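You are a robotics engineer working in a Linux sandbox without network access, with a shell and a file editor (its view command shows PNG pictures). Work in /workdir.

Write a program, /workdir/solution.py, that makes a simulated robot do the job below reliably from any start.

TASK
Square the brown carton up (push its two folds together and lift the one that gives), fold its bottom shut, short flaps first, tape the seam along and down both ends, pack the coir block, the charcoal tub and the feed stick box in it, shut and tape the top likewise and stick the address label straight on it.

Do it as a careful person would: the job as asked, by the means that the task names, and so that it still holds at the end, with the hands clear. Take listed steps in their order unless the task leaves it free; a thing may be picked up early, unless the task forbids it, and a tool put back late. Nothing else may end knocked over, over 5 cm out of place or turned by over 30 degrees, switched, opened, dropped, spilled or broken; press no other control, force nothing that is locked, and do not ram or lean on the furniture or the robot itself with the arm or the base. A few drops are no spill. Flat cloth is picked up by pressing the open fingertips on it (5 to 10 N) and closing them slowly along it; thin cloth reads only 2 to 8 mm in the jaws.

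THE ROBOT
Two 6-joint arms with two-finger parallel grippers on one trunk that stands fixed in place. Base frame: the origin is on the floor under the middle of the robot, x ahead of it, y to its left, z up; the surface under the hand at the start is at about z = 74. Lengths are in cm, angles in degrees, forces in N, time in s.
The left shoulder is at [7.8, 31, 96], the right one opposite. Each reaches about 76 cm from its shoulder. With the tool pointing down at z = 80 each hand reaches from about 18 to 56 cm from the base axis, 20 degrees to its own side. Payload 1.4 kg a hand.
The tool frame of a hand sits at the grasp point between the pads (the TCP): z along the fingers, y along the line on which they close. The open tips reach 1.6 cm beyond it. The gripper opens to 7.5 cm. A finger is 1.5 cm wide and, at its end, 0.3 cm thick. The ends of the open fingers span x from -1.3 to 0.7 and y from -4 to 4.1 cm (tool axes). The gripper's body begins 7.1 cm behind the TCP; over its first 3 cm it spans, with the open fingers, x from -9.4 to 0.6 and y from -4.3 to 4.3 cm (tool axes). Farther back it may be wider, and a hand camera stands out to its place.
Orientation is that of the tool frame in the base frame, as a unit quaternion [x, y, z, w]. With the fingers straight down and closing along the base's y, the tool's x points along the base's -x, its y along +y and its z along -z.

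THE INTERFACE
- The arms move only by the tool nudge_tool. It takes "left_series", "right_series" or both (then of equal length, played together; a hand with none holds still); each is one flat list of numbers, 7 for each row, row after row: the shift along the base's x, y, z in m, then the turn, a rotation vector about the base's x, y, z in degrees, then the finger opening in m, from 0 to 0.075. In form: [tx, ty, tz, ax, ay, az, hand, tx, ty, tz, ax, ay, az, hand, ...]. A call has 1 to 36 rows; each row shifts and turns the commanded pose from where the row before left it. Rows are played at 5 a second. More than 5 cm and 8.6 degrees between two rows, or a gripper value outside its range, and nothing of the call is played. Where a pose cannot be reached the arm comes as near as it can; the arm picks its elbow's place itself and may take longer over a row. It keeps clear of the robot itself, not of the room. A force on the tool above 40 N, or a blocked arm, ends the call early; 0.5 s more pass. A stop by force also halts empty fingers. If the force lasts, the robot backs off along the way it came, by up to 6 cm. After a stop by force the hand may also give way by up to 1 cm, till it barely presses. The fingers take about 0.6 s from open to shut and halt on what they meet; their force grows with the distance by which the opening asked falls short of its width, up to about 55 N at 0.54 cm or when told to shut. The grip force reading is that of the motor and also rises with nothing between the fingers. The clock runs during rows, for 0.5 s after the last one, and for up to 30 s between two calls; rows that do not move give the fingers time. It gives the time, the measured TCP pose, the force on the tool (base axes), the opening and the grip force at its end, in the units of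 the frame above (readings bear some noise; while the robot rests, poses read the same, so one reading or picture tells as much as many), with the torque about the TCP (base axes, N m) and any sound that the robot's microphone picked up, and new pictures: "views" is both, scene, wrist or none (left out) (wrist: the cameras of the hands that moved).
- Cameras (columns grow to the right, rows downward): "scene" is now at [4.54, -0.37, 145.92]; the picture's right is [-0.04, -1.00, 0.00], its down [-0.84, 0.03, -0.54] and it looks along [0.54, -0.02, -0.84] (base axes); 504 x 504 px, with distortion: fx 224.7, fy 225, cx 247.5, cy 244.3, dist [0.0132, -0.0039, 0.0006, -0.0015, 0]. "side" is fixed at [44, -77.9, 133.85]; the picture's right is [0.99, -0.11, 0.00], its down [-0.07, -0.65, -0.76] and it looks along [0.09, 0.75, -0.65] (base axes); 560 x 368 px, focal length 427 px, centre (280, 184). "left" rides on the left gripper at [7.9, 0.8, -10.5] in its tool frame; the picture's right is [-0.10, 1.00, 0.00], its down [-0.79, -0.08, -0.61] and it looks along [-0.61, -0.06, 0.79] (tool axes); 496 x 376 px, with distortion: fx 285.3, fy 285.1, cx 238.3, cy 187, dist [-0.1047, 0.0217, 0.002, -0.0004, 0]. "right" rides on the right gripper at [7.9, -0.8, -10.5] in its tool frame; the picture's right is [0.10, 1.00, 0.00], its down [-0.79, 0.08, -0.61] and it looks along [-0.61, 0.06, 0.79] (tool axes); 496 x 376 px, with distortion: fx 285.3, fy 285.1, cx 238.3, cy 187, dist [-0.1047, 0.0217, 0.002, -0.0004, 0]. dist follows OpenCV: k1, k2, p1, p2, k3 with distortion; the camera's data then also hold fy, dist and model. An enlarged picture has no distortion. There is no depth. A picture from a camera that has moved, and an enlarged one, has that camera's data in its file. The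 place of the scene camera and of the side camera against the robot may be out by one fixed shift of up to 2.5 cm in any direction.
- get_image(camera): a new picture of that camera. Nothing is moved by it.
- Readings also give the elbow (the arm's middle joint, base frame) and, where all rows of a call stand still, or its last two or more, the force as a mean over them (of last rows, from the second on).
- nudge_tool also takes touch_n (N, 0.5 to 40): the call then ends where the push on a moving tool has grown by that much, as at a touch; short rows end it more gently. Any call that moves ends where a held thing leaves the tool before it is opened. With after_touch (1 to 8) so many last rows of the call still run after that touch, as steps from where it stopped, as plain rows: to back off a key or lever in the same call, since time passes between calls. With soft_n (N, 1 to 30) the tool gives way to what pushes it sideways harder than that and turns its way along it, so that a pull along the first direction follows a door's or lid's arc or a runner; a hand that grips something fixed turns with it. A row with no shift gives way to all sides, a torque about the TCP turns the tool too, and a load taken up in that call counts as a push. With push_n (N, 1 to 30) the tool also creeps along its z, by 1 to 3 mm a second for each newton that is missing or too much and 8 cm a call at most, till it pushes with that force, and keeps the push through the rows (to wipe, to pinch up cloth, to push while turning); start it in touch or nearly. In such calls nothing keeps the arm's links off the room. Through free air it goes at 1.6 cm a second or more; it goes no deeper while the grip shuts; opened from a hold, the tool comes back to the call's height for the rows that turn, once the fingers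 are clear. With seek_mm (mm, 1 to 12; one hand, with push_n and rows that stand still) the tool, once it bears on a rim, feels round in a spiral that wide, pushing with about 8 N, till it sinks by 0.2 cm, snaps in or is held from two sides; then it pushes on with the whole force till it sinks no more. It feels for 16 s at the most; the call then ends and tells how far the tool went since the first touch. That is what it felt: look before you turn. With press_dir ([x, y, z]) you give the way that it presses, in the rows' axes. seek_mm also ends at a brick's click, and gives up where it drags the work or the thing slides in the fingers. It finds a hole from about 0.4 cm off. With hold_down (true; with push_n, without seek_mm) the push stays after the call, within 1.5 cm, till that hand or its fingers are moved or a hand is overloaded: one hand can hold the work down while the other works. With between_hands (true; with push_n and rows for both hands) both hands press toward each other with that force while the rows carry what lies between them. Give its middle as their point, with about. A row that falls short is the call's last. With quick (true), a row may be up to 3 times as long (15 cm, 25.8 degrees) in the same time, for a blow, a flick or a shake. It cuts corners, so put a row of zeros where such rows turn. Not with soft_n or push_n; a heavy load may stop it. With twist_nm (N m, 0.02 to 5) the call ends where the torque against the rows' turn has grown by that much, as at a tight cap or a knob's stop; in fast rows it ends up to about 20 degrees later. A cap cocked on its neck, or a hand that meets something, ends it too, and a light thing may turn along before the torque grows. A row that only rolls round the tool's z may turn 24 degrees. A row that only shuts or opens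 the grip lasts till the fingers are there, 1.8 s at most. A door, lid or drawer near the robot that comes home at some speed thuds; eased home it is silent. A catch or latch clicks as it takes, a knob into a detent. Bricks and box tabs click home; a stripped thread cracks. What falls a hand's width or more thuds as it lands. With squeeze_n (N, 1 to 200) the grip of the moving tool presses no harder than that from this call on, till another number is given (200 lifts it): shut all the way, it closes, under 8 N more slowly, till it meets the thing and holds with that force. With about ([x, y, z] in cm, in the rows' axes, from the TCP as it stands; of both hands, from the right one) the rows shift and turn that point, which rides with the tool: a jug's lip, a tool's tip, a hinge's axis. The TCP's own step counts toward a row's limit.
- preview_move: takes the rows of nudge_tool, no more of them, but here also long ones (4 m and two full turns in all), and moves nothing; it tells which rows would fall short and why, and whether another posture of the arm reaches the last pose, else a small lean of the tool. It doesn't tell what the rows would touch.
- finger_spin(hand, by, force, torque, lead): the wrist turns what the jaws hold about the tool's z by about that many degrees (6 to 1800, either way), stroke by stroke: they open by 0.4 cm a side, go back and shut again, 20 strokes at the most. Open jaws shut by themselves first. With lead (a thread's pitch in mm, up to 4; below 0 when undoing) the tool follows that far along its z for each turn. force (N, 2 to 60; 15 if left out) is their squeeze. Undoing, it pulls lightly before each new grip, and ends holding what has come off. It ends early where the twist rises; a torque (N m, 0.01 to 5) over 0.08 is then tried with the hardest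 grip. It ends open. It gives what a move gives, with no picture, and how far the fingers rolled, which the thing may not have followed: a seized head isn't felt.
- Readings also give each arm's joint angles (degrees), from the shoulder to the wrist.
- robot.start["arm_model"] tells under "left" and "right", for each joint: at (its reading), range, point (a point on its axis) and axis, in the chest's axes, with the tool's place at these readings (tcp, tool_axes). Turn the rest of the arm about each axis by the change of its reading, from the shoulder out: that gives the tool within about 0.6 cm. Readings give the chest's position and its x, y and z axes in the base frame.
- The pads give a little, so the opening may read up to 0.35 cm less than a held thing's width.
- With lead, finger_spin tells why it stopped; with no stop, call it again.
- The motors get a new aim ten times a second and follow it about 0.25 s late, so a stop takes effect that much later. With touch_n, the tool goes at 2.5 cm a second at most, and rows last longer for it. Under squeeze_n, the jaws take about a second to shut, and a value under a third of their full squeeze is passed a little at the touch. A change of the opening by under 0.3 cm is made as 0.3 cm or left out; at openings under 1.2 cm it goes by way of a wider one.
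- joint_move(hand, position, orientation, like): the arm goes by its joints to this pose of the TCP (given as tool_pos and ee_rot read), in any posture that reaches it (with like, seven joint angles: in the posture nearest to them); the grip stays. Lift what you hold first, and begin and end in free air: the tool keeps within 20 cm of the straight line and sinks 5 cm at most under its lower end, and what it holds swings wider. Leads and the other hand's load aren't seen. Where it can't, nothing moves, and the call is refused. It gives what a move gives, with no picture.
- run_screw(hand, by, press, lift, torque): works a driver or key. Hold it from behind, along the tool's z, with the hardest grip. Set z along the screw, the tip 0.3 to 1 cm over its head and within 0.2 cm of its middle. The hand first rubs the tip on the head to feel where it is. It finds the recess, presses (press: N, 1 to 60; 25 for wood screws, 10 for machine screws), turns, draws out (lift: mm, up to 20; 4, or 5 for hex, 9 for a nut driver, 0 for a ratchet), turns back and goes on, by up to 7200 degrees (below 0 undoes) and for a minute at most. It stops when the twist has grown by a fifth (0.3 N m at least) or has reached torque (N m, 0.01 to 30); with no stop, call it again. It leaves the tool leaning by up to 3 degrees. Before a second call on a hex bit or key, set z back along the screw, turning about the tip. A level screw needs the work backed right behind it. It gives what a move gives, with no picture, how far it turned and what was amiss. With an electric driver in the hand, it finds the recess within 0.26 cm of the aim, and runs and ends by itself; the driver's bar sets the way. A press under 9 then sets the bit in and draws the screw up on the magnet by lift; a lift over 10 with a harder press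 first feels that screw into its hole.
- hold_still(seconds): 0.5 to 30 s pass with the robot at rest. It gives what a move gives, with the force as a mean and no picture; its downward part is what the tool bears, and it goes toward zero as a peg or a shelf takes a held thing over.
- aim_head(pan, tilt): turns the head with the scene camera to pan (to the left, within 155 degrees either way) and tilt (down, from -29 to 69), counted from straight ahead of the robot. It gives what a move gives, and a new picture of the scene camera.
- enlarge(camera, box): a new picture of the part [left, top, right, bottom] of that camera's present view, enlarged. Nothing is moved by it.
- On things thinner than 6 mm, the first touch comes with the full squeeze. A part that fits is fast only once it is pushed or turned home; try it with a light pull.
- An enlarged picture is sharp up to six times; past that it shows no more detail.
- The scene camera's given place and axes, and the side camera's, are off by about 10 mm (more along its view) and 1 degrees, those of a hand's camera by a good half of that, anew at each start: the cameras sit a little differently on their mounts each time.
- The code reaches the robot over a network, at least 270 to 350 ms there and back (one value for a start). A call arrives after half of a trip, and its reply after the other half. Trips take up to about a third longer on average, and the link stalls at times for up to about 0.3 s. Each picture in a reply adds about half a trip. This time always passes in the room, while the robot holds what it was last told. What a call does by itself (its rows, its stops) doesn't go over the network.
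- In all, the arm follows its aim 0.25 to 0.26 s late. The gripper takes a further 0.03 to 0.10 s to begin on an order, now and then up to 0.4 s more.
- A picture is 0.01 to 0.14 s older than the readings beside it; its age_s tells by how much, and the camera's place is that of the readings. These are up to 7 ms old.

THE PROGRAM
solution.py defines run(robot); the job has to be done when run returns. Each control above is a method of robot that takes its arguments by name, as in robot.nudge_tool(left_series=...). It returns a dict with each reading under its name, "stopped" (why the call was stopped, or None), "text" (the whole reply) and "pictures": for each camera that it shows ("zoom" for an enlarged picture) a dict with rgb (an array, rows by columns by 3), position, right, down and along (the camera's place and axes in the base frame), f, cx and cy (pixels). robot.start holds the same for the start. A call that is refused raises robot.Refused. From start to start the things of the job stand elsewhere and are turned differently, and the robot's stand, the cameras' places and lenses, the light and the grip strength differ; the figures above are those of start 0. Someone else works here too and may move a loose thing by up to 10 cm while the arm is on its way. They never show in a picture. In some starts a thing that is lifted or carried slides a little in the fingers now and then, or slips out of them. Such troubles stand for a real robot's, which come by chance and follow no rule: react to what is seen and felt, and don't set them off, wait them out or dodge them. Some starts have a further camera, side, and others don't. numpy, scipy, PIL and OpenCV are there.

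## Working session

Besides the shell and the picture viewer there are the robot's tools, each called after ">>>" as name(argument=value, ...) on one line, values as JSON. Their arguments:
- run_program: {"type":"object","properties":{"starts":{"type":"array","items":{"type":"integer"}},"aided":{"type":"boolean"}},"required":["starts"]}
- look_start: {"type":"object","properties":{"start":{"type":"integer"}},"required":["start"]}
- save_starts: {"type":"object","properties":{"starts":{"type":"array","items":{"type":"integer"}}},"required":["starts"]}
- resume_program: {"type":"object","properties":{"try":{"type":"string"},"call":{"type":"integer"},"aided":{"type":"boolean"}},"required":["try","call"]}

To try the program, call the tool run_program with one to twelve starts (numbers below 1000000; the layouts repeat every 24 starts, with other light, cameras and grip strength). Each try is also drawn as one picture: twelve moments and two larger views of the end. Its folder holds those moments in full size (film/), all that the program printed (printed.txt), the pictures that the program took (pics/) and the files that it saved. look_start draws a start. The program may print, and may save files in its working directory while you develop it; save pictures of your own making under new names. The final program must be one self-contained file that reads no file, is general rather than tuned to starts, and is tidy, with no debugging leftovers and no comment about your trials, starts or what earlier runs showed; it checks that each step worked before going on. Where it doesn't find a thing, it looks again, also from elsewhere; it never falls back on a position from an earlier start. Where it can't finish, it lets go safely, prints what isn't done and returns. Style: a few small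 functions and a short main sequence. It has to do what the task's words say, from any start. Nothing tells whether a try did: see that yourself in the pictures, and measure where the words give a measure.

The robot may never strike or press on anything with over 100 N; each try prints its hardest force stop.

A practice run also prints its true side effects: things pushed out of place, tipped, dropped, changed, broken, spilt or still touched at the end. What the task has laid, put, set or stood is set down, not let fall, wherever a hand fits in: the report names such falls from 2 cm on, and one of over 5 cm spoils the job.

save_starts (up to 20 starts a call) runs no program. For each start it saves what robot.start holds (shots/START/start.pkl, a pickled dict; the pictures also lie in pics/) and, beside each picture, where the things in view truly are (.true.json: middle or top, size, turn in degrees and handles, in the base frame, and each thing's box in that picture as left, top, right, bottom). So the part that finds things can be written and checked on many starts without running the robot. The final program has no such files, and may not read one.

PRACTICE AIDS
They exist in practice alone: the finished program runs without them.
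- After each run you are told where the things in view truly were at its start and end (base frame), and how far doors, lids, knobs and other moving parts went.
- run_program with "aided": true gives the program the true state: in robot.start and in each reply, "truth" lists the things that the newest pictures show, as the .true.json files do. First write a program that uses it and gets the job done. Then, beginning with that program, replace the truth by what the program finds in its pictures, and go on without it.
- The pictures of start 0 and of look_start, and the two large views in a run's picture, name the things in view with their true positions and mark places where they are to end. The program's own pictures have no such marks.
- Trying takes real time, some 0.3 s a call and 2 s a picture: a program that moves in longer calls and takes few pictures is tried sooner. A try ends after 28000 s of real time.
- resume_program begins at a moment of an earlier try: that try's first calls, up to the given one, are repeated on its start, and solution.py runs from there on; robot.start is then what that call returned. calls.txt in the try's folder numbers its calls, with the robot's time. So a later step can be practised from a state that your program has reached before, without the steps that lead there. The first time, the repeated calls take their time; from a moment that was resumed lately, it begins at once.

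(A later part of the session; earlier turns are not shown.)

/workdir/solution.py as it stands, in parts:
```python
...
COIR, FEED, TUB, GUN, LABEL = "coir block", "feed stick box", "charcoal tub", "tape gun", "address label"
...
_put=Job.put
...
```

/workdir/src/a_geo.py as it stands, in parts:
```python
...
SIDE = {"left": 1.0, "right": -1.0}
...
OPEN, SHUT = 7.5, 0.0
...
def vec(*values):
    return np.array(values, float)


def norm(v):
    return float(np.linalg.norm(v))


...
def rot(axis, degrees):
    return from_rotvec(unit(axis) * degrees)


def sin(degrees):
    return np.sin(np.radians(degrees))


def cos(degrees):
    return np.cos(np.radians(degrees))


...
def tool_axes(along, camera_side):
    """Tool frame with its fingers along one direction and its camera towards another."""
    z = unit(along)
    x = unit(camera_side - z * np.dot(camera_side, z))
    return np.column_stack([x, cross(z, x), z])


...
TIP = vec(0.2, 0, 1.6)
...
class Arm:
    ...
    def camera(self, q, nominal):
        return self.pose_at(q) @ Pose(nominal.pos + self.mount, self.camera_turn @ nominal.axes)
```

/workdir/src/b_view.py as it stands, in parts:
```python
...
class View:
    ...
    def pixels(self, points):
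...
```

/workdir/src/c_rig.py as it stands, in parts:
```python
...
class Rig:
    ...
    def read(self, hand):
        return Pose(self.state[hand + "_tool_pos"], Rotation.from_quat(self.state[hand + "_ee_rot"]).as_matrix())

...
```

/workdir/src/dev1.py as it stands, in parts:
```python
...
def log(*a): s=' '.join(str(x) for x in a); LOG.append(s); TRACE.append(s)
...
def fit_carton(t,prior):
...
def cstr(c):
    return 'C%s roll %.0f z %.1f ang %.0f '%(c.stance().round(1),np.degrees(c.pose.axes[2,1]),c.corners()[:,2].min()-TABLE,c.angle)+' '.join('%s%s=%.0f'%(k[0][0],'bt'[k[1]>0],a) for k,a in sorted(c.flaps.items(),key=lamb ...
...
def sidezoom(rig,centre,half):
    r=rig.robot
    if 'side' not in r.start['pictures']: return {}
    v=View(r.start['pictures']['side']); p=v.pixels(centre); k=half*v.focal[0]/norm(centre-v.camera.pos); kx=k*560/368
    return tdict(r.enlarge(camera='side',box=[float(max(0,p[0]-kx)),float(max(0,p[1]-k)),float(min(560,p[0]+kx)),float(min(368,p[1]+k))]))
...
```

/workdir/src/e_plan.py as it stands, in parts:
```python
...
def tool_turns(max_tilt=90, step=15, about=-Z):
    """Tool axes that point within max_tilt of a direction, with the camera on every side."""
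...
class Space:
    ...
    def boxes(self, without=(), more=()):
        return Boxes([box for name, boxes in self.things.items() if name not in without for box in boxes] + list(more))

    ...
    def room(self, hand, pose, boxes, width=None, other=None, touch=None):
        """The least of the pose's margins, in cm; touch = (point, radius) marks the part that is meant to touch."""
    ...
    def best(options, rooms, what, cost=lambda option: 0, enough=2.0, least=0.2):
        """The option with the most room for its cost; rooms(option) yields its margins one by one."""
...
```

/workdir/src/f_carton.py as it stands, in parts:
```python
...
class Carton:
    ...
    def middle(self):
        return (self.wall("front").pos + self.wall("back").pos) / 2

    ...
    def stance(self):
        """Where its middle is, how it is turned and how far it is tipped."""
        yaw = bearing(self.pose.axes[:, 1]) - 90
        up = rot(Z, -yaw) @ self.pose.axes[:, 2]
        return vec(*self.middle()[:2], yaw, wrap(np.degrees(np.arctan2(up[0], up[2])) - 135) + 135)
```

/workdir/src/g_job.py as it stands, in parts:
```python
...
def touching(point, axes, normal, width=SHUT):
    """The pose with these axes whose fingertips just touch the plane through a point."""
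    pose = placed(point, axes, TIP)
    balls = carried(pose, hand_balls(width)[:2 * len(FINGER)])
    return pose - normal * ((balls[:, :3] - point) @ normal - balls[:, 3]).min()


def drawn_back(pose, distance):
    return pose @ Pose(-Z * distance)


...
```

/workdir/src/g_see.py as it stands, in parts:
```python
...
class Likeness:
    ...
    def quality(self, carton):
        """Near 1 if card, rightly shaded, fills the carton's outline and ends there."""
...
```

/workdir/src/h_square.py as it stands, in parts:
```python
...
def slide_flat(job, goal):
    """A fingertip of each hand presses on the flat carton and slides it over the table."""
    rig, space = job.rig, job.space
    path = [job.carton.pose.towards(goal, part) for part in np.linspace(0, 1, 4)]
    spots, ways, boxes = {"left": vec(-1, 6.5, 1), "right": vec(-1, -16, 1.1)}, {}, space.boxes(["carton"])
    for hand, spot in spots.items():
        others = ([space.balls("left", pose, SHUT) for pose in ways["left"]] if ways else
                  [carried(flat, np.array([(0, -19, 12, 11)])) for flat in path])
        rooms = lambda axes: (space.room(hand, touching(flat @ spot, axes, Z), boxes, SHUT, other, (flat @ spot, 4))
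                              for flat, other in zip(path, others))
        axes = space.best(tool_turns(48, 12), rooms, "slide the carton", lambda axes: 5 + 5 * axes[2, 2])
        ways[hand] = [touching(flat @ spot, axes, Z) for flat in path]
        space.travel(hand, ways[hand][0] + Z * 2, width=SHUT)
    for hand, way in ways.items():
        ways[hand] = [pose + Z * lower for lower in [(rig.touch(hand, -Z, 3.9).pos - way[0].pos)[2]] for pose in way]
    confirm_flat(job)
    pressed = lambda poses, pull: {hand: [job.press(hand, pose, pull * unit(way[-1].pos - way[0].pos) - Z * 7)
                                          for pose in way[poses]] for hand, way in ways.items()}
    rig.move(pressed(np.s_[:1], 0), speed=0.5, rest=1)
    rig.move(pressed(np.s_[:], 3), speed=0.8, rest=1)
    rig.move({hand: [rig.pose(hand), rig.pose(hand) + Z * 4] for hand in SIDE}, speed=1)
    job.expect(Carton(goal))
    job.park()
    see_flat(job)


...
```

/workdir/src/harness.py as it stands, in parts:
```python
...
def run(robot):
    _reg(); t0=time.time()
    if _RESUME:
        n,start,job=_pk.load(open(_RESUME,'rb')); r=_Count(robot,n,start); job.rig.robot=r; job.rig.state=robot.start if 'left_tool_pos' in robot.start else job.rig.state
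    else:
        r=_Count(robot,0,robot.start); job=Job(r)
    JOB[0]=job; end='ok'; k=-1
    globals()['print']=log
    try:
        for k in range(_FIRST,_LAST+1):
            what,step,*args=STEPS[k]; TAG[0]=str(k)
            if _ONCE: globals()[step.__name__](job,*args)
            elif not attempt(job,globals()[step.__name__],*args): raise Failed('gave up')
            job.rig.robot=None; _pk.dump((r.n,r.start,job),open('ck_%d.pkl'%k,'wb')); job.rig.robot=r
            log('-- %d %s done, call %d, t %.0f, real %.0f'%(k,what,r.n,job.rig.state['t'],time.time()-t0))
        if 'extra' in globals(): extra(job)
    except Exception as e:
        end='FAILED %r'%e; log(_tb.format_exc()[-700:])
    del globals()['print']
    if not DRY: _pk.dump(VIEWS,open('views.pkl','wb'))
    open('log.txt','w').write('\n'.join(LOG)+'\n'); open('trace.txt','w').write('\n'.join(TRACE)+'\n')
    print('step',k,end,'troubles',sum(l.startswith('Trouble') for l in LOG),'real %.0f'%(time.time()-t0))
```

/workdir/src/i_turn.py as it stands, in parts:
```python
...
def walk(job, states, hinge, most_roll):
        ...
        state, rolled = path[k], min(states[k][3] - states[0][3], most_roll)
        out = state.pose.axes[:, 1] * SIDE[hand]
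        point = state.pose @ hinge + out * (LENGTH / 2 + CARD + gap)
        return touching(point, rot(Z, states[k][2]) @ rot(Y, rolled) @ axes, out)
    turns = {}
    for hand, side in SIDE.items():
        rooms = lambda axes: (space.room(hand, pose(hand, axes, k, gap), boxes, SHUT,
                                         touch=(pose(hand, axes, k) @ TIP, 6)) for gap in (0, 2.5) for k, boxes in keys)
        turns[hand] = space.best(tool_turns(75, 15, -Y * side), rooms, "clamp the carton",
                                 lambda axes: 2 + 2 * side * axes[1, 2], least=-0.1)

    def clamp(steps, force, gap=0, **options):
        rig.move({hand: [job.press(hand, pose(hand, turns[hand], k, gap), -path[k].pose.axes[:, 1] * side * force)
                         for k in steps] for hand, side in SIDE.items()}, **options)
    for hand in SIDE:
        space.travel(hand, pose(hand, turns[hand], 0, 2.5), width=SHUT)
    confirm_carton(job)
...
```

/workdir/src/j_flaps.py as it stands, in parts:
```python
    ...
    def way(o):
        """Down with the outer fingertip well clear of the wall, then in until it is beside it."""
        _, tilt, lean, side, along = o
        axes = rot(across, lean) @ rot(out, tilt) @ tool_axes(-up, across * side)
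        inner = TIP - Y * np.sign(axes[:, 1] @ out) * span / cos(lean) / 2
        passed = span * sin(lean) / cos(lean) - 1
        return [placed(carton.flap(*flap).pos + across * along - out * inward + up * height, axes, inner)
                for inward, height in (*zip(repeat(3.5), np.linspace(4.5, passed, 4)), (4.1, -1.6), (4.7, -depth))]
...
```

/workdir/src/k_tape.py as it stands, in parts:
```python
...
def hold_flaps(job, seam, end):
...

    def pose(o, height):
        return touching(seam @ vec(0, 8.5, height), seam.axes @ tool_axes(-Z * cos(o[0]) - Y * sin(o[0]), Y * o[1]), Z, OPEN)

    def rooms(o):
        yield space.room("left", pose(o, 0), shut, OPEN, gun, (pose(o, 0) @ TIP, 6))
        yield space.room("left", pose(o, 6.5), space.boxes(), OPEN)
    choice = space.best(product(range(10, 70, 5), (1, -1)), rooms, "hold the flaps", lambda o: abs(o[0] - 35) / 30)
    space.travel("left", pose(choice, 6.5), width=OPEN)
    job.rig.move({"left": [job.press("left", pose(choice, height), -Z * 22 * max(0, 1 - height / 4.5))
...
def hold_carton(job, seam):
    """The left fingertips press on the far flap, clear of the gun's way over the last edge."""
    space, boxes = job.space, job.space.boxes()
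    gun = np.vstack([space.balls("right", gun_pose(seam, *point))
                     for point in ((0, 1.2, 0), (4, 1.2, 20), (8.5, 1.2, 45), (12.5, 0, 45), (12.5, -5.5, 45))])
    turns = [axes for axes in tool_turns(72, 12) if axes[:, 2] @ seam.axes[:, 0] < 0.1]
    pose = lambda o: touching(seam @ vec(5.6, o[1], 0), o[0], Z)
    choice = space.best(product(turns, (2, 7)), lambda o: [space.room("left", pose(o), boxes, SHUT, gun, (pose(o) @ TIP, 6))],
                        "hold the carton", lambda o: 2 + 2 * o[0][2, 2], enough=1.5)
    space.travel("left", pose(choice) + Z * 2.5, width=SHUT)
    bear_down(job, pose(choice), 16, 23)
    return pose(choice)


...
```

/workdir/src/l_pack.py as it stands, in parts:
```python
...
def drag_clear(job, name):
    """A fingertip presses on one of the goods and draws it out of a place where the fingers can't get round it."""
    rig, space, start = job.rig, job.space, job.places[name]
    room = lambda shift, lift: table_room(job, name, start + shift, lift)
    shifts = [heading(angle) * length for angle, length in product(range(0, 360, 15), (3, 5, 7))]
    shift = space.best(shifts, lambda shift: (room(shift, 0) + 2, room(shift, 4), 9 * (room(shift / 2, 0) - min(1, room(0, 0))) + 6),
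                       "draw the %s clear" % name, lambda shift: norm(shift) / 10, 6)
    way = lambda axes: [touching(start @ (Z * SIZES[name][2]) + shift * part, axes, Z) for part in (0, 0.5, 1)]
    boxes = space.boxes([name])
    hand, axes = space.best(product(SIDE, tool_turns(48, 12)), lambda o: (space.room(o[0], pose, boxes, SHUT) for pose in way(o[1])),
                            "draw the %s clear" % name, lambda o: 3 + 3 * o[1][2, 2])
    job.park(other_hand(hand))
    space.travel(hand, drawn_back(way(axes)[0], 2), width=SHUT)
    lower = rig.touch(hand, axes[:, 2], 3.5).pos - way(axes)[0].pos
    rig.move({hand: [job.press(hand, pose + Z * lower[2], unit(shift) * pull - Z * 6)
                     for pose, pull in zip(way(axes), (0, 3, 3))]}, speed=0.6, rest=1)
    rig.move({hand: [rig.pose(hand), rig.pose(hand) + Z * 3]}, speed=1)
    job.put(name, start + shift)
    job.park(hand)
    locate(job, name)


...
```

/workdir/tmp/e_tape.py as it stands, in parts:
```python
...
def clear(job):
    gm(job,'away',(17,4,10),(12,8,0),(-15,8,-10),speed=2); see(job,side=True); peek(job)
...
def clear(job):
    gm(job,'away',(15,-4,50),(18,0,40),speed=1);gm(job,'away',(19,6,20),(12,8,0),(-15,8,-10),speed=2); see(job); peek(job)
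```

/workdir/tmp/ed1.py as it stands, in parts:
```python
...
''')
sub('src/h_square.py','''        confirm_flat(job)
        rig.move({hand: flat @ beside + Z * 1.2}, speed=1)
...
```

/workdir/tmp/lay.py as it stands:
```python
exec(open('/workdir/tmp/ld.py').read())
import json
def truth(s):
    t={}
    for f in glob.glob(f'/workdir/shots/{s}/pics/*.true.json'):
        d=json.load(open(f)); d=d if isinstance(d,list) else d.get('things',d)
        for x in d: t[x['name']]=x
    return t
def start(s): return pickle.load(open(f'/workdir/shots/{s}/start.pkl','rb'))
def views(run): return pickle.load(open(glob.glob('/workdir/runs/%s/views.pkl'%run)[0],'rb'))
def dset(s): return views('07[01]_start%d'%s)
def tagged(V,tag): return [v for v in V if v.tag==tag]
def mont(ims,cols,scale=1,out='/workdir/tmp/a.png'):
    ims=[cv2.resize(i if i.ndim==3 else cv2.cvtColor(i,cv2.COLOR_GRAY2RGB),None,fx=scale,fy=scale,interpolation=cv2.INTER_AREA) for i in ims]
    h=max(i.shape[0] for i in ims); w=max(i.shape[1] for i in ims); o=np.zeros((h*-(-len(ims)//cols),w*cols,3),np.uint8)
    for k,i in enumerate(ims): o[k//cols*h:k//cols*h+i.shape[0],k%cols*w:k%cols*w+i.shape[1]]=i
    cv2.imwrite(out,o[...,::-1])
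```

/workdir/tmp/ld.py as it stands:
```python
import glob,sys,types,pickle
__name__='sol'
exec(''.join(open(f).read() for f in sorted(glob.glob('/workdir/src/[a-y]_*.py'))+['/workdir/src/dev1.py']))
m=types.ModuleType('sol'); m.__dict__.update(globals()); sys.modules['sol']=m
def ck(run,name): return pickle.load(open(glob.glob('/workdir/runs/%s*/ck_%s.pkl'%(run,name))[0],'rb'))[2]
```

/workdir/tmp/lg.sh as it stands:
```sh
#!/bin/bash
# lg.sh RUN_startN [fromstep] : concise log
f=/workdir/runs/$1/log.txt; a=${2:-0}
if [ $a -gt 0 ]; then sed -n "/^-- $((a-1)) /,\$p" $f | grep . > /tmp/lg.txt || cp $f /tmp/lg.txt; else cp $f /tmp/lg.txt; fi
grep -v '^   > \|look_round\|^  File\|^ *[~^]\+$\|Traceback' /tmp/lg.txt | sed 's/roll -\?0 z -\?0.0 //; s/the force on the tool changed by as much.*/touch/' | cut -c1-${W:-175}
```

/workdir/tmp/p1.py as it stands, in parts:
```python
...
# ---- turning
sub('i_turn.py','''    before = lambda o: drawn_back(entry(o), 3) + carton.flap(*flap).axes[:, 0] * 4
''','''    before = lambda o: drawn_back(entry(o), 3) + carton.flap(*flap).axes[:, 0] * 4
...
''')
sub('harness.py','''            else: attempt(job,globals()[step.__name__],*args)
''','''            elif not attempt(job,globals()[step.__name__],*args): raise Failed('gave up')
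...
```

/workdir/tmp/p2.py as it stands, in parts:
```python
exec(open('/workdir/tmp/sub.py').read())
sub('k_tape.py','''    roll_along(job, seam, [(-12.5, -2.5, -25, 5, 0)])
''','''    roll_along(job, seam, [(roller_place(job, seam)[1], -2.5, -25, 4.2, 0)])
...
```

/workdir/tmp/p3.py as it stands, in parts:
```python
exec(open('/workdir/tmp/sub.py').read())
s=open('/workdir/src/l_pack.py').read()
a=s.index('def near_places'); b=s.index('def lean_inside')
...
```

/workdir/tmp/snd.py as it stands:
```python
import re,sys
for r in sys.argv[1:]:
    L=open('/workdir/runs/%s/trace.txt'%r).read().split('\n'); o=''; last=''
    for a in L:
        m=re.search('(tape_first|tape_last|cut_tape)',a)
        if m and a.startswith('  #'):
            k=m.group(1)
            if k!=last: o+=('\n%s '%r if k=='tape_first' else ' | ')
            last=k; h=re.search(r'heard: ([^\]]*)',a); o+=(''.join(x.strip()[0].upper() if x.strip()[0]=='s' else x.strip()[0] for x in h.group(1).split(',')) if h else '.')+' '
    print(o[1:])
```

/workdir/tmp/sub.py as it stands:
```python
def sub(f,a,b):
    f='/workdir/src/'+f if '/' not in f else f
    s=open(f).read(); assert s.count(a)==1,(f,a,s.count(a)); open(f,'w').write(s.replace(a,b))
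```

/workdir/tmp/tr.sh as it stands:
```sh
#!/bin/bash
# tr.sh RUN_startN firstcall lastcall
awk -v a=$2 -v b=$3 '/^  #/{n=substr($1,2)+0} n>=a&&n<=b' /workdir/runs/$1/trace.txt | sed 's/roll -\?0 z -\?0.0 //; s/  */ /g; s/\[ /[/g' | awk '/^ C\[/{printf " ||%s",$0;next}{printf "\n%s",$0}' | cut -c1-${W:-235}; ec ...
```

```bash
cd /workdir; cat > tmp/p4.py <<'E'
exec(open('/workdir/tmp/sub.py').read())
sub('g_job.py','''def drawn_back(''','''def tips_first(turns, normal=Z):
    """Those tool axes with which the fingertips touch a plane first, not the fingers' sloping backs."""
    return [axes for axes in turns if (touching(0 * Z, axes, normal) @ TIP) @ normal < 0.5]


def drawn_back(''')
sub('h_square.py','space.best(tool_turns(48, 12), rooms','space.best(tips_first(tool_turns(48, 12)), rooms')
sub('i_turn.py','space.best(tool_turns(75, 15, -Y * side), rooms','space.best(tips_first(tool_turns(75, 15, -Y * side), Y * side), rooms')
sub('k_tape.py','for axes in tool_turns(72, 12) if','for axes in tips_first(tool_turns(72, 12)) if')
sub('l_pack.py','''space.best(product(SIDE, tool_turns(48, 12)), lambda o: (space.room(o[0], pose, boxes, SHUT) for pose in way(o[1])),
''','''space.best(product(SIDE, tips_first(tool_turns(48, 12))),
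                            lambda o: (space.room(o[0], pose, boxes, SHUT) for pose in way(o[1])),
''')
sub('k_tape.py','''    def pose(o, height):
        return touching(seam @ vec(0, 8.5, height), seam.axes @ tool_axes(-Z * cos(o[0]) - Y * sin(o[0]), Y * o[1]), Z, OPEN)

    def rooms(o):
        yield space.room("left", pose(o, 0), shut, OPEN, gun, (pose(o, 0) @ TIP, 6))
        yield space.room("left", pose(o, 6.5), space.boxes(), OPEN)
    choice = space.best(product(range(10, 70, 5), (1, -1)), rooms, "hold the flaps", lambda o: abs(o[0] - 35) / 30)
''','''    turns = tips_first(rot(X, -lean) @ tool_axes(-Z, Y * side) for lean in range(10, 70, 5) for side in (1, -1))
    pose = lambda axes, height: touching(seam @ vec(0, 8.5, height), seam.axes @ axes, Z, OPEN)

    def rooms(axes):
        yield space.room("left", pose(axes, 0), shut, OPEN, gun, (pose(axes, 0) @ TIP, 6))
        yield space.room("left", pose(axes, 6.5), space.boxes(), OPEN)
    choice = space.best(turns, rooms, "hold the flaps", lambda axes: 2.3 * abs(axes[1, 2] + sin(35)))
''')
E
python tmp/p4.py; ./m 0-16; python - <<'E'
exec(open('/workdir/tmp/lay.py').read())
print(rot(X,-35)@tool_axes(-Z,Y), tool_axes(-Z*cos(35)-Y*sin(35),Y))
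E
for s in 11 0 2 13; do python tmp/dry.py $s +v | grep 'step\|hold the\|clamp' | cut -c1-170; done; grep -h "hold the flaps" runs/074*/log.txt | sort | uniq -c
```

```text
[[ 0.    1.    0.  ]
 [ 0.82  0.   -0.57]
 [-0.57  0.   -0.82]] [[ 0.    1.   -0.  ]
 [ 0.82 -0.   -0.57]
 [-0.57  0.   -0.82]]
11 step 16 ok troubles 0 real 23
   > hold the flaps (array([ 0. , -0.7, -0.7]), array([ 0. ,  0.7, -0.7])) room 2.1 0s
   > hold the carton (array([ 0. , -0.9, -0.5]), array([-0.3,  0.5, -0.8])) 7 room 1.1 1s
   > clamp the carton (array([ 0. , -0.9, -0.5]), array([-0.7,  0.4, -0.6])) room 2.5 0s
   > clamp the carton (array([ 0.8,  0.3, -0.6]), array([0.3, 0.6, 0.8])) room 2.6 0s
   > clamp the carton (array([ 0.2, -0.9, -0.4]), array([1. , 0.2, 0.1])) room 1.9 0s
   > clamp the carton (array([ 0.8,  0.5, -0.2]), array([-0.4,  0.9,  0.3])) room 1.4 0s
   > hold the flaps (array([ 0. , -0.6, -0.8]), array([ 0. ,  0.8, -0.6])) room 2.1 0s
   > hold the carton (array([ 0. , -0.9, -0.5]), array([-0.6,  0.4, -0.7])) 2 room 1.2 0s
 0 step 16 ok troubles 0 real 23
   > hold the flaps (array([ 0. , -0.6, -0.8]), array([ 0. ,  0.8, -0.6])) room 2.1 0s
   > hold the carton (array([-0.2, -0.8, -0.5]), array([-0.1,  0.5, -0.8])) 7 room 1.1 0s
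   > clamp the carton (array([ 0. , -0.9, -0.5]), array([1., 0., 0.])) room 3.2 0s
   > clamp the carton (array([ 0.8,  0.5, -0.2]), array([-0.1,  0.5,  0.9])) room 2.1 0s
   > clamp the carton (array([ 0. , -0.9, -0.5]), array([1., 0., 0.])) room 2.7 0s
   > clamp the carton (array([ 0.8,  0.5, -0.2]), array([-0.3,  0.7,  0.6])) room 1.7 0s
   > hold the flaps (array([ 0. , -0.6, -0.8]), array([ 0. ,  0.8, -0.6])) room 2.1 0s
   > hold the carton (array([-0.2, -0.8, -0.5]), array([-0.1,  0.5, -0.8])) 7 room 1.1 1s
 2 step 16 ok troubles 0 real 26
   > hold the flaps (array([ 0. , -0.6, -0.8]), array([ 0. ,  0.8, -0.6])) room 2.1 0s
   > hold the carton (array([-0.2, -0.8, -0.5]), array([-0.1,  0.5, -0.8])) 7 room 1.1 1s
   > clamp the carton (array([ 0. , -0.9, -0.5]), array([1., 0., 0.])) room 2.4 0s
   > clamp the carton (array([ 0.8,  0.5, -0.2]), array([-0.1,  0.5,  0.9])) room 1.9 0s
   > clamp the carton (array([ 0. , -0.9, -0.5]), array([1., 0., 0.])) room 2.3 0s
   > clamp the carton (array([ 0.8,  0.5, -0.2]), array([-0.3,  0.7,  0.6])) room 1.7 0s
   > hold the flaps (array([ 0. , -0.6, -0.8]), array([ 0. ,  0.8, -0.6])) room 2.1 0s
   > hold the carton (array([-0.2, -0.8, -0.5]), array([-0.1,  0.5, -0.8])) 7 room 1.1 1s
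13 step 16 ok troubles 0 real 21
   > hold the flaps (array([ 0. , -0.6, -0.8]), array([ 0. ,  0.8, -0.6])) room 2.1 0s
   > hold the carton (array([-0.2, -0.8, -0.5]), array([-0.1,  0.5, -0.8])) 7 room 1.1 0s
   > clamp the carton (array([ 0. , -1. , -0.3]), array([-0.7,  0.2, -0.7])) room 1.9 0s
   > clamp the carton (array([ 0.8,  0.5, -0.2]), array([-0.1,  0.5,  0.9])) room 1.9 0s
   > clamp the carton (array([ 0.2, -0.9, -0.4]), array([1. , 0.2, 0.1])) room 2.5 0s
   > clamp the carton (array([ 0.8,  0.5, -0.2]), array([-0.3,  0.7,  0.6])) room 1.7 0s
   > hold the flaps (array([ 0. , -0.6, -0.8]), array([ 0. ,  0.8, -0.6])) room 2.1 0s
   > hold the carton (array([-0.2, -0.8, -0.5]), array([-0.4,  0.5, -0.7])) 7 room 1.1 1s
      1    > hold the flaps 35 1 room 2.0 0s
      4    > hold the flaps 35 1 room 2.1 0s
      4    > hold the flaps 35 1 room 2.2 0s
      2    > hold the flaps 40 1 room 2.1 0s
      1    > hold the flaps 45 1 room 1.1 0s
```

```bash
cd /workdir; ./m 9-16 074_start10
```

```text
resume 074_start10 call 324
```

>>> resume_program(try="074_start10", call=324, aided=true)

```text
start 10: the program ran to its end; ended at 1237 s after 74 calls; force stops 0; side effects: swap label is still touched; picture: runs/077_start10/film.png
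truly, at the start (base frame, cm): brown carton middle [38.1, -12.9, 74.2], turned -97.0 degrees; coir block middle [34.0, 3.0, 75.8], turned -2.0 degrees; brown carton inside top [33.7, -12.4, 81.8], turned -97.0 degrees; charcoal tub middle [32.6, 13.4, 76.8], turned -83.0 degrees; feed stick box middle [46.1, 5.8, 75.5], turned -90.0 degrees; address label middle [55.9, 6.2, 81.5], turned -116.0 degrees; brown carton left bottom flap middle [30.1, -8.4, 74.8], turned to 0.0 degrees (shut 90.0, open 0.0); brown carton front bottom flap middle [29.3, -11.8, 74.2], turned to 0.0 degrees (shut 90.0, open 0.0); brown carton left wall middle [38.5, -9.5, 74.8], turned to 2.0 degrees (shut 90.0, open 0.0); brown carton back bottom flap middle [27.4, -26.7, 75.1], turned to 0.0 degrees (shut 90.0, open 0.0); brown carton back wall middle [36.2, -27.8, 75.1], turned to 178.0 degrees (shut 90.0, open 0.0); brown carton left top flap middle [46.9, -10.5, 74.8], turned to 0.0 degrees (shut 90.0, open 0.0); brown carton front top flap middle [46.9, -14.1, 74.2], turned to 0.0 degrees (shut 90.0, open 0.0); brown carton back top flap middle [45.0, -28.9, 75.1], turned to 0.0 degrees (shut 90.0, open 0.0); label feeder middle [58.2, 5.0, 77.7], turned -116.0 degrees; green tape gun middle [45.7, -46.8, 76.9], turned 6.0 degrees
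truly, at the end (base frame, cm): brown carton middle [48.8, -21.3, 79.2], turned -62.0 degrees; coir block middle [46.5, -24.0, 76.5], turned -67.0 degrees; brown carton inside top [42.0, -24.9, 74.8], turned -62.0 degrees; charcoal tub middle [32.6, 13.4, 76.8], turned -83.0 degrees; feed stick box middle [46.1, 5.8, 75.5], turned -90.0 degrees; address label middle [55.9, 6.2, 81.5], turned -116.0 degrees; label feeder middle [58.2, 5.0, 77.7], turned -116.0 degrees; brown carton left wall middle [36.9, -15.4, 79.2], turned to 87.4 degrees (shut 90.0, open 0.0); brown carton left top flap middle [36.9, -15.4, 87.7], turned to 0.0 degrees (shut 90.0, open 0.0); brown carton left bottom flap middle [38.8, -18.7, 74.6], turned to 90.0 degrees (shut 90.0, open 0.0); brown carton front top flap middle [48.7, -21.4, 88.1], turned to 0.7 degrees (shut 90.0, open 0.0); brown carton front bottom flap middle [45.4, -23.1, 74.2], turned to 90.3 degrees (shut 90.0, open 0.0); brown carton back bottom flap middle [38.9, -27.3, 74.2], turned to 90.3 degrees (shut 90.0, open 0.0); brown carton back wall middle [35.5, -29.1, 79.2], turned to 92.6 degrees (shut 90.0, open 0.0); brown carton back top flap middle [35.5, -29.1, 88.1], turned to -0.5 degrees (shut 90.0, open 0.0); brown carton right bottom flap middle [45.5, -31.8, 74.6], turned to 90.0 degrees (shut 90.0, open 0.0)
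truly, parts that move: brown carton left bottom flap turns from 90 (shut) to 0 (open) degrees: 0 at the start, 0 to 165 on the way, 90 at the end; brown carton front bottom flap turns from 90 (shut) to 0 (open) degrees: 0 at the start, -3.6 to 90.4 on the way, 90.3 at the end; brown carton left wall turns from 90 (shut) to 0 (open) degrees: 2 at the start, 2 to 135 on the way, 87.4 at the end; brown carton back bottom flap turns from 90 (shut) to 0 (open) degrees: 0 at the start, -16.6 to 90.3 on the way, 90.3 at the end; brown carton back wall turns from 90 (shut) to 0 (open) degrees: 178 at the start, 45 to 178 on the way, 92.6 at the end; brown carton left top flap turns from 90 (shut) to 0 (open) degrees: 0 at the start, 0 to 0 on the way, 0 at the end; brown carton front top flap turns from 90 (shut) to 0 (open) degrees: 0 at the start, -0.7 to 3.2 on the way, 0.7 at the end; brown carton back top flap turns from 90 (shut) to 0 (open) degrees: 0 at the start, -2.1 to 5 on the way, -0.5 at the end
step 9 FAILED Failed('gave up') troubles 6 real 195
```

```bash
cd /workdir; tmp/lg.sh 077_start10; python tmp/snd.py 077_start10
```

```text
    locate:1096  feed s P(46.2,5.5,74.0;90) err [ 0.1 -0.3] 0
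    confirm:1130  feed s P(46.0,5.9,74.0;90) err [-0.1  0.1] 0
  !! #329 pick_up:1139 feel. ["stopped in row 4 (right hand): touch
  !! #330 pick_up:1139 feel. ["stopped in row 2 (right hand): touch
Trouble: the hand met something on its way to the feed stick box.
    locate:1096  feed s P(46.2,5.5,74.0;92) err [ 0.1 -0.3] 2
    confirm:1130  feed s P(46.2,5.8,74.0;89) err [0.1 0. ] -1
  !! #343 pick_up:1139 feel. ["stopped in row 4 (right hand): touch
  !! #344 pick_up:1139 feel. ["stopped in row 2 (right hand): touch
Trouble: the hand met something on its way to the feed stick box.
    locate:1096  feed s P(46.2,5.6,74.0;90) err [ 0.1 -0.2] 0
    confirm:1130  feed s P(46.1,5.9,74.0;89) err [-0.   0.1] -1
  !! #356 pick_up:1139 feel. ["stopped in row 4 (right hand): touch
  !! #357 pick_up:1139 feel. ["stopped in row 2 (right hand): touch
Trouble: the hand met something on its way to the feed stick box.
    locate:1096  feed s P(46.1,5.6,74.0;90) err [ 0.  -0.2] 0
    confirm:1130  feed s P(46.1,5.9,74.0;89) err [0.  0.1] -1
  !! #369 pick_up:1139 feel. ["stopped in row 4 (right hand): touch
  !! #370 pick_up:1139 feel. ["stopped in row 2 (right hand): touch
Trouble: the hand met something on its way to the feed stick box.
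    locate:1096  feed s P(46.3,5.5,74.0;90) err [ 0.2 -0.3] 0
    confirm:1130  feed s P(46.0,5.8,74.0;90) err [-0.1  0. ] 0
  !! #382 pick_up:1139 feel. ["stopped in row 4 (right hand): touch
  !! #383 pick_up:1139 feel. ["stopped in row 2 (right hand): touch
Trouble: the hand met something on its way to the feed stick box.
    locate:1096  feed s P(46.3,5.5,74.0;90) err [ 0.2 -0.3] 0
    confirm:1130  feed s P(46.1,5.8,74.0;90) err [-0.  0.] 0
  !! #396 pick_up:1139 feel. ["stopped in row 4 (right hand): touch
  !! #397 pick_up:1139 feel. ["stopped in row 2 (right hand): touch
  !! #398 pick_up:1139 feel. ["stopped in row 2 (right hand): touch
Trouble: the hand met something on its way to the feed stick box.
    elif not attempt(job,globals()[step.__name__],*args): raise Failed('gave up')
sol.Failed: gave up
```

```bash
cd /workdir; python - <<'E'
exec(open('/workdir/tmp/sub.py').read())
sub('harness.py',"    JOB[0]=job; end=","    if LABEL in job.places: _put(job,LABEL,job.places[LABEL])\n    JOB[0]=job; end=")
E
./m 9-16 074_start10; grep -c "_put(job,LABEL" solution.py
```

```text
resume 074_start10 call 324
1
```

>>> resume_program(try="074_start10", call=324, aided=true)

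```text
start 10: the program ran to its end; ended at 2358 s after 427 calls; force stops 0; side effects: none; picture: runs/078_start10/film.png
truly, at the start (base frame, cm): brown carton middle [38.1, -12.9, 74.2], turned -97.0 degrees; coir block middle [34.0, 3.0, 75.8], turned -2.0 degrees; brown carton inside top [33.7, -12.4, 81.8], turned -97.0 degrees; charcoal tub middle [32.6, 13.4, 76.8], turned -83.0 degrees; feed stick box middle [46.1, 5.8, 75.5], turned -90.0 degrees; address label middle [55.9, 6.2, 81.5], turned -116.0 degrees; brown carton left bottom flap middle [30.1, -8.4, 74.8], turned to 0.0 degrees (shut 90.0, open 0.0); brown carton front bottom flap middle [29.3, -11.8, 74.2], turned to 0.0 degrees (shut 90.0, open 0.0); brown carton left wall middle [38.5, -9.5, 74.8], turned to 2.0 degrees (shut 90.0, open 0.0); brown carton back bottom flap middle [27.4, -26.7, 75.1], turned to 0.0 degrees (shut 90.0, open 0.0); brown carton back wall middle [36.2, -27.8, 75.1], turned to 178.0 degrees (shut 90.0, open 0.0); brown carton left top flap middle [46.9, -10.5, 74.8], turned to 0.0 degrees (shut 90.0, open 0.0); brown carton front top flap middle [46.9, -14.1, 74.2], turned to 0.0 degrees (shut 90.0, open 0.0); brown carton back top flap middle [45.0, -28.9, 75.1], turned to 0.0 degrees (shut 90.0, open 0.0); label feeder middle [58.2, 5.0, 77.7], turned -116.0 degrees; green tape gun middle [45.7, -46.8, 76.9], turned 6.0 degrees
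truly, at the end (base frame, cm): brown carton middle [50.9, -24.5, 79.2], turned -62.0 degrees; charcoal tub middle [42.5, -27.6, 77.2], turned 39.0 degrees; feed stick box middle [45.7, -34.1, 76.2], turned 115.0 degrees; address label middle [55.9, 6.2, 81.5], turned -116.0 degrees; green tape gun middle [38.8, -66.3, 76.9], turned 31.0 degrees; brown carton back wall middle [37.3, -31.7, 79.2], turned to 90.1 degrees (shut 90.0, open 0.0); brown carton back top flap middle [40.7, -29.9, 84.3], turned to 90.3 degrees (shut 90.0, open 0.0); brown carton right top flap middle [47.6, -34.6, 83.9], turned to 90.0 degrees (shut 90.0, open 0.0); brown carton right wall middle [49.4, -38.0, 79.2], turned to 89.9 degrees (shut 90.0, open 0.0); brown carton back bottom flap middle [40.7, -29.9, 74.2], turned to 90.0 degrees (shut 90.0, open 0.0); brown carton right bottom flap middle [47.6, -34.6, 74.5], turned to 89.7 degrees (shut 90.0, open 0.0); brown carton left top flap middle [40.7, -21.6, 83.9], turned to 90.0 degrees (shut 90.0, open 0.0); brown carton front top flap middle [47.5, -26.3, 84.3], turned to 90.3 degrees (shut 90.0, open 0.0)
truly, parts that move: brown carton left bottom flap turns from 90 (shut) to 0 (open) degrees: 0 at the start, 0 to 90 on the way, 89.9 at the end; brown carton front bottom flap turns from 90 (shut) to 0 (open) degrees: 0 at the start, 0 to 90.3 on the way, 90 at the end; brown carton left wall turns from 90 (shut) to 0 (open) degrees: 2 at the start, 2 to 89.9 on the way, 89.9 at the end; brown carton back bottom flap turns from 90 (shut) to 0 (open) degrees: 0 at the start, 0 to 90.3 on the way, 90 at the end; brown carton back wall turns from 90 (shut) to 0 (open) degrees: 178 at the start, 90.1 to 178 on the way, 90.1 at the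 end; brown carton left top flap turns from 90 (shut) to 0 (open) degrees: 0 at the start, 0 to 147.6 on the way, 90 at the end; brown carton front top flap turns from 90 (shut) to 0 (open) degrees: 0 at the start, -0.4 to 90.3 on the way, 90.3 at the end; brown carton back top flap turns from 90 (shut) to 0 (open) degrees: 0 at the start, -0.8 to 90.3 on the way, 90.3 at the end
step 13 FAILED Failed('gave up') troubles 6 real 1787
```

```bash
cd /workdir; tmp/lg.sh 078_start10; python tmp/snd.py 078_start10
```

```text
    locate:1096  feed s P(46.2,5.5,74.0;90) err [ 0.1 -0.3] 0
    locate:1096  feed s P(40.5,2.7,74.0;90) err [ 0.1 -0. ] 1
    confirm:1130  feed s P(40.3,2.9,74.0;89) err [-0.1  0.2] 0
    confirm:1130  feed s P(40.3,2.9,74.0;89) err [-0.1  0.2] 0
    locate:1096  feed s P(35.4,3.8,74.0;139) err [ 0.4 -0.2] -1
    confirm:1130  feed s P(34.9,4.3,74.0;140) err [-0.1  0.3] -0
    confirm:1130  feed s P(34.9,4.3,74.0;140) err [-0.1  0.3] -0
-- 9 pack the feed stick box done, call 362, t 1164, real 116
    locate:1096  charco P(32.9,13.2,74.0;-22) err [ 0.3 -0.2] 0
    confirm:1130  charco P(32.6,13.3,74.0;-22) err [ 0.  -0.1] 0
    confirm:1130  charco P(32.5,13.5,74.0;-22) err [-0.1  0.1] 0
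-- 10 pack the charcoal tub done, call 380, t 1224, real 174
-- 11 fold the top's short flaps done, call 409, t 1350, real 325
-- 12 fold the top's long flaps done, call 443, t 1462, real 443
    locate:1096  tape g P(38.4,-63.0,74.0;34) err [-0.3  0.3] 1
    confirm:1130  tape g P(38.8,-63.6,74.0;33) err [ 0.1 -0.3] 0
    confirm:1130  tape g P(38.9,-63.8,74.0;33) err [ 0.2 -0.5] -0
    bear 1 calls [-3.  4. 28.]
    bear 2 calls [ 1. -1. 22.]
    locate:1096  tape g P(38.1,-63.6,74.0;32) err [-0.3  0.3] 0
Trouble: the tape has a gap.
    locate:1096  tape g P(38.2,-63.7,74.0;32) err [-0.2  0.2] -0
    confirm:1130  tape g P(38.5,-64.3,74.0;32) err [ 0.1 -0.4] 0
    confirm:1130  tape g P(38.7,-64.4,74.0;32) err [ 0.3 -0.5] 0
    bear 1 calls [-8.  9. 32.]
    bear 2 calls [ 0. -0. 24.]
    locate:1096  tape g P(38.3,-64.3,74.0;33) err [-0.1  0.1] 1
Trouble: the tape has a gap.
    locate:1096  tape g P(38.3,-64.3,74.0;32) err [-0.1  0.1] -0
    confirm:1130  tape g P(38.4,-64.8,74.0;32) err [ 0.  -0.4] 0
    confirm:1130  tape g P(38.4,-64.8,74.0;33) err [ 0.  -0.4] 1
    bear 1 calls [-6.  8. 31.]
    bear 2 calls [-1. -0. 22.]
    locate:1096  tape g P(38.5,-64.6,74.0;32) err [-0.2  0.1] -0
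Trouble: the tape has a gap.
    locate:1096  tape g P(38.5,-64.5,74.0;32) err [-0.2  0.2] -0
    confirm:1130  tape g P(38.8,-65.0,74.0;32) err [ 0.1 -0.3] 0
    confirm:1130  tape g P(38.8,-65.2,74.0;33) err [ 0.1 -0.5] 1
    bear 1 calls [-6.  6. 29.]
    bear 2 calls [-1.  1. 21.]
    locate:1096  tape g P(38.7,-65.1,74.0;32) err [-0.2  0.2] -0
Trouble: the tape has a gap.
    locate:1096  tape g P(38.7,-65.0,74.0;31) err [-0.2  0.3] -1
    confirm:1130  tape g P(39.0,-65.7,74.0;32) err [ 0.1 -0.4] -0
    confirm:1130  tape g P(39.0,-65.7,74.0;32) err [ 0.1 -0.4] -0
    bear 1 calls [-6.  7. 26.]
    bear 2 calls [ 1.  7. 22.]
    locate:1096  tape g P(38.6,-65.6,74.0;32) err [-0.3  0.2] 1
Trouble: the tape has a gap.
    locate:1096  tape g P(38.6,-65.6,74.0;30) err [-0.3  0.2] -1
    confirm:1130  tape g P(38.9,-66.2,74.0;31) err [-0.  -0.4] -0
    confirm:1130  tape g P(38.9,-66.2,74.0;31) err [ 0.  -0.4] 0
    bear 1 calls [-6.  3. 28.]
    bear 2 calls [ 1.  5. 21.]
    locate:1096  tape g P(38.6,-66.3,74.0;31) err [-0.2 -0. ] 0
Trouble: the tape has a gap.
    elif not attempt(job,globals()[step.__name__],*args): raise Failed('gave up')
sol.Failed: gave up

078_start10 r Sr . r . r . . rrrr  | rrrr r . . rrSrS  | . . . . 
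078_start10 r Sr . r . . . r Srr  | rrr . . r . rSr  | S . 
078_start10 r Sr . . . . . . Srr  | rrr . . . r rSr  | S . 
078_start10 r Sr . . . . . r rrrr  | rrrr . . r rSr  | S . 
078_start10 r Sr . . . . r . rrrr  | rrrr . r . rrSr  | S . 
078_start10 r Sr . r . r . . rSr  | rrrr . . . rrSr  | S . 
```

```bash
cd /workdir; python - <<'E'
exec(open('/workdir/tmp/lay.py').read())
V=views('078_start10'); W=[v for v in V if v.tag.startswith('13 carton_lik') and hasattr(v,'fit')]
W=[v for v in W if v.hands['right'].pos[1]<-50]
ims=[]
for v in W[0:1]+W[2:3]+W[-1:]:
    c=v.fit; p=v.pixels(c.middle()+Z*3); k=int(15*v.focal[0]/norm(c.middle()-v.camera.pos))
    im=cv2.resize(cv2.getRectSubPix(v.rgb,(2*k,2*k),tuple(p)),(420,420),interpolation=cv2.INTER_CUBIC); ims.append((255*(im/255)**.6).astype(np.uint8))
mont(ims,3)
E
n=$(grep -m1 "tape_first_end" runs/078_start10/trace.txt | sed 's/ *#\([0-9]*\).*/\1/'); W=200 tmp/tr.sh 078_start10 $n $((n+26)) | sed 's/ roll -\?[0-9] z -\?0.[0-9] ang.*//; s/w2.1.//; s/ roll\.//; s/ ang [89].*//' | cut -c1-150
```

```text
 #458 t1516 tape_first_end:1894 R tip[55.3 -45.3 94.3] lag[1.1 -2.1 -0.7] F[3. -6. -6.]  [heard: rip] || C[42.7 -25.7 27.9 270. ]
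 #459 t1518 tape_first_end:1896 R tip[55.3 -45.3 97.2] lag[1. -1.8 -0.9] F[3. -4. -5.]  [heard: snap, rip] || C[42.7 -25.7 27.9 270. ]
 #460 t1519 tape_first_end:1899 R tip[55.3 -45.3 97.9] lag[1. -1.8 -0.9] F[3. -4. -6.]  || C[42.7 -25.7 27.9 270. ]
 #461 t1520 tape_first_end:1899 R tip[55.3 -45.3 98.6] lag[1. -1.8 -0.9] F[1. -2. -6.]  [heard: rip] || C[42.7 -25.7 27.9 270. ]
 #462 t1522 tape_first_end:1899 R tip[55.3 -45.3 99.3] lag[1. -1.8 -0.9] F[2. -3. -5.]  || C[42.7 -25.7 27.9 270. ]
 #463 t1523 tape_first_end:1899 R tip[55.3 -45.2 100.1] lag[0.9 -1.7 -0.8] F[3. -3. -2.]  [heard: rip] || C[42.7 -25.7 27.9 270. ]
 #464 t1525 tape_first_end:1899 R tip[54.4 -44. 100.5] lag[0.1 -0.5 -1.1] F[-2. 1. -7.]  || C[42.7 -25.7 27.9 270. ]
 #465 t1527 tape_first_end:1902 R tip[54.4 -44.1 100.7] lag[-0.6 0.5 -0.7] F[2. -2. 0.]  || C[42.7 -25.7 27.9 270. ]
 #466 t1533 tape_first_end:1903 R tip[45.6 -27.4 103.8] lag[0.5 -0. 1.1] F[1. -2. 6.]  [heard: rip, rip, rip, rip] || C[42.7 -25.7 27.8 270. ]
 #467 t1536 lift_off:1976 move. L tip[38.5 -18.4 87.8] lag[-0.3 -0.2 -0.1] F[-3. 4. -2.] w7.45 || C[42.7 -25.7 27.8 269.9]
 > hold the carton (array([-0.2, -0.8, -0.5]), array([-0.1, 0.5, -0.8])) 7 room 1.1 0s
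 #468 t1541 hold_carton:1970 trav. L tip[44.2 -17. 88.2] lag[-0.2 -0.2 0.2] F[-8. 6. -1.] w0.00 || C[42.7 -25.7 27.8 269.9]
 #469 t1545 bear_down:1933 move. L tip[43.4 -16.6 84.2] lag[-0.1 -2.4 3.5] F[2. -1. 16.] w0.00 || C[42.7 -25.7 27.8 270. ]
 #470 t1547 bear_down:1933 move. L tip[43.2 -16.4 83.8] lag[0.2 -3.4 4.9] F[1. -1. 22.] w0.00 || C[42.7 -25.7 27.8 270. ]
 bear 2 calls [1. -1. 22.]
 #471 t1554 tape_last_end:1910 R tip[35.3 -7.5 101. ] lag[-0.1 -0.3 -0.5] F[-0. -1. 2.]  [heard: rip, rip, rip, rip] || C[42.7 -25.7 27.8 270. ]
 #472 t1555 tape_last_end:1913 R tip[35. -7. 101.] lag[-0. -0.3 -0.6] F[2. 0. -1.]  [heard: rip] || C[42.7 -25.7 27.8 270. ]
 #473 t1557 tape_last_end:1913 R tip[34.7 -6.3 101.1] lag[-0. -0.3 -0.5] F[1. -1. -2.]  || C[42.7 -25.7 27.8 270. ]
 #474 t1558 tape_last_end:1913 R tip[34.1 -5.2 100.7] lag[-0.3 0.1 -1. ] F[0. -1. -2.]  || C[42.7 -25.7 27.8 270. ]
 #475 t1561 tape_last_end:1916 R tip[34.1 -4.7 94.7] lag[-0.6 2. -0.6] F[-5. 4. -2.]  [heard: rip, rip, snap, rip, snap] || C[42.7 -25.7 27.8 269.9]
 #476 t1564 cut_tape:1924 R tip[35.5 -7.1 96.6] lag[-0.8 2.2 -0.7] F[-4. 8. -4.]  || C[42.7 -25.7 27.8 269.9]
 #477 t1566 cut_tape:1924 R tip[36.9 -9.5 98.3] lag[-1. 2.4 -0.7] F[-3. 9. -2.]  || C[42.7 -25.7 27.8 269.9]
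 #478 t1568 cut_tape:1924 R tip[38.4 -12.2 99.5] lag[-1.3 2.6 -0.7] F[-4. 6. -3.]  || C[42.7 -25.7 27.8 269.9]
 #479 t1572 cut_tape:1927 R tip[36.5 -9.8 107. ] lag[-0.5 -0.3 -2.1] F[1. -0. -6.]  || C[42.7 -25.7 27.7 270. ]
 #480 t1574 lift_off:1976 move. L tip[44.2 -17. 88.6] lag[-0.3 -0.2 0.1] F[-1. 3. -1.] w0.00 || C[42.7 -25.7 27.8 269.9]
 #481 t1580 tape_seam:2006 park. L tip[23.7 41.7 97.6] lag[-0. -0.2 -0. ] F[2. 1. 2.] w0.00 || C[42.7 -25.7 27.8 269.9]
 #482 t1588 leave_gun:1822 trav. R tip[40.5 -61.3 89.3] lag[-0.9 -0.5 -0.7] F[-5. 5. -5.]  || C[42.7 -25.7 27.7 270. ]
 #483 t1590 leave_gun:1822 trav. R tip[35.2 -68.2 78.3] lag[-0.9 -0.6 -0.7] F[-4. 4. -3.]  || C[42.7 -25.7 27.7 270.1]
 #484 t1593 leave_gun:1823 feel. R tip[35.8 -68. 74.9] lag[-0.4 -0.4 -0.4] F[-2. 0. 0.]  || C[42.7 -25.7 27.7 270.1]
Traceback (most recent call last):
  File "<stdin>", line 8, in <module>
  File "<string>", line 15, in mont
ValueError: max() iterable argument is empty
```

View /workdir/tmp/a.png

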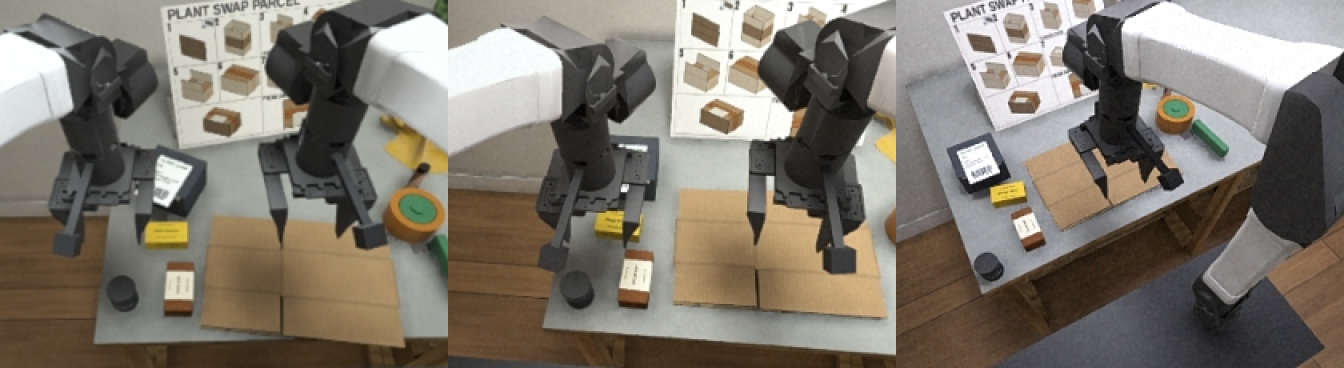

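```bash
cd /workdir; tail -5 src/dev1.py; cat >> src/dev1.py <<'E'
def true_carton(job,v):
    t=dict(v.truth)
    if t and len([n for n in t if n.startswith('brown carton')])<7: t.update(sidezoom(job.rig,job.carton.middle(),20))
    v.true=fit_carton(t,job.carton); return v.true
def cdiff(c,t):
    if t.err>1: return 'no truth'
    fl=[k for k in c.flaps if k in t.obs and abs(c.flaps[k]-t.flaps[k])>3]
    return 'err %s ang %+.0f '%((c.stance()-t.stance()).round(1),c.angle-t.angle)+' '.join('%s%s %.0f/%.0f'%(k[0][0],'bt'[k[1]>0],c.flaps[k],t.flaps[k]) for k in fl)
_cl=carton_likenesses; _LK=[]
def carton_likenesses(job,radius):
    _LK.append(_cl(job,radius)); return _LK[-1]
_see=see_carton
def see_carton(job,shut=None):
    _LK.clear()
    try: _see(job,shut)
    finally:
        if _LK:
            f=_LK[-1][1]; f.view.fit=job.carton
            log('    saw',cstr(job.carton),'q%.2f'%f.quality(job.carton),'SEARCHED'*(len(_LK)>3),cdiff(job.carton,true_carton(job,f.view)))
_cc=confirm_carton
def confirm_carton(job):
    try: _cc(job)
    except Failed:
        c=_LK[-1][0]; c.view.true=fit_carton(c.view.truth,job.carton); log('    confirm failed',cdiff(job.carton,c.view.true)); raise
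E
grep -c "def see_carton" src/dev1.py; python - <<'E'
exec(open('/workdir/tmp/lay.py').read())
V=views('078_start10'); W=[v for v in V if v.tag.startswith('13 carton_lik')]
W=[v for v in W if v.hands['right'].pos[1]<-50 and v.hands['right'].pos[0]<25]
print([v.call for v in W])
ims=[]
for v in W[0:1]+W[4:5]+W[-1:]:
    c=v.prior; p=v.pixels(c.middle()+Z*3); k=int(15*v.focal[0]/norm(c.middle()-v.camera.pos))
    im=cv2.resize(cv2.getRectSubPix(v.rgb,(2*k,2*k),tuple(p)),(420,420),interpolation=cv2.INTER_CUBIC); ims.append((255*(im/255)**.6).astype(np.uint8))
mont(ims,3)
E
```

```text
_la=look_again
def look_again(job,view,kind,before):
    p=_la(job,view,kind,before)
    if p is None or kind is FLAT: log('    again',before,p)
    return p
1
[489, 490, 495, 496, 541, 542, 547, 548, 593, 594, 599, 600, 645, 646, 651, 652, 697, 698, 703, 704, 750, 751]
```

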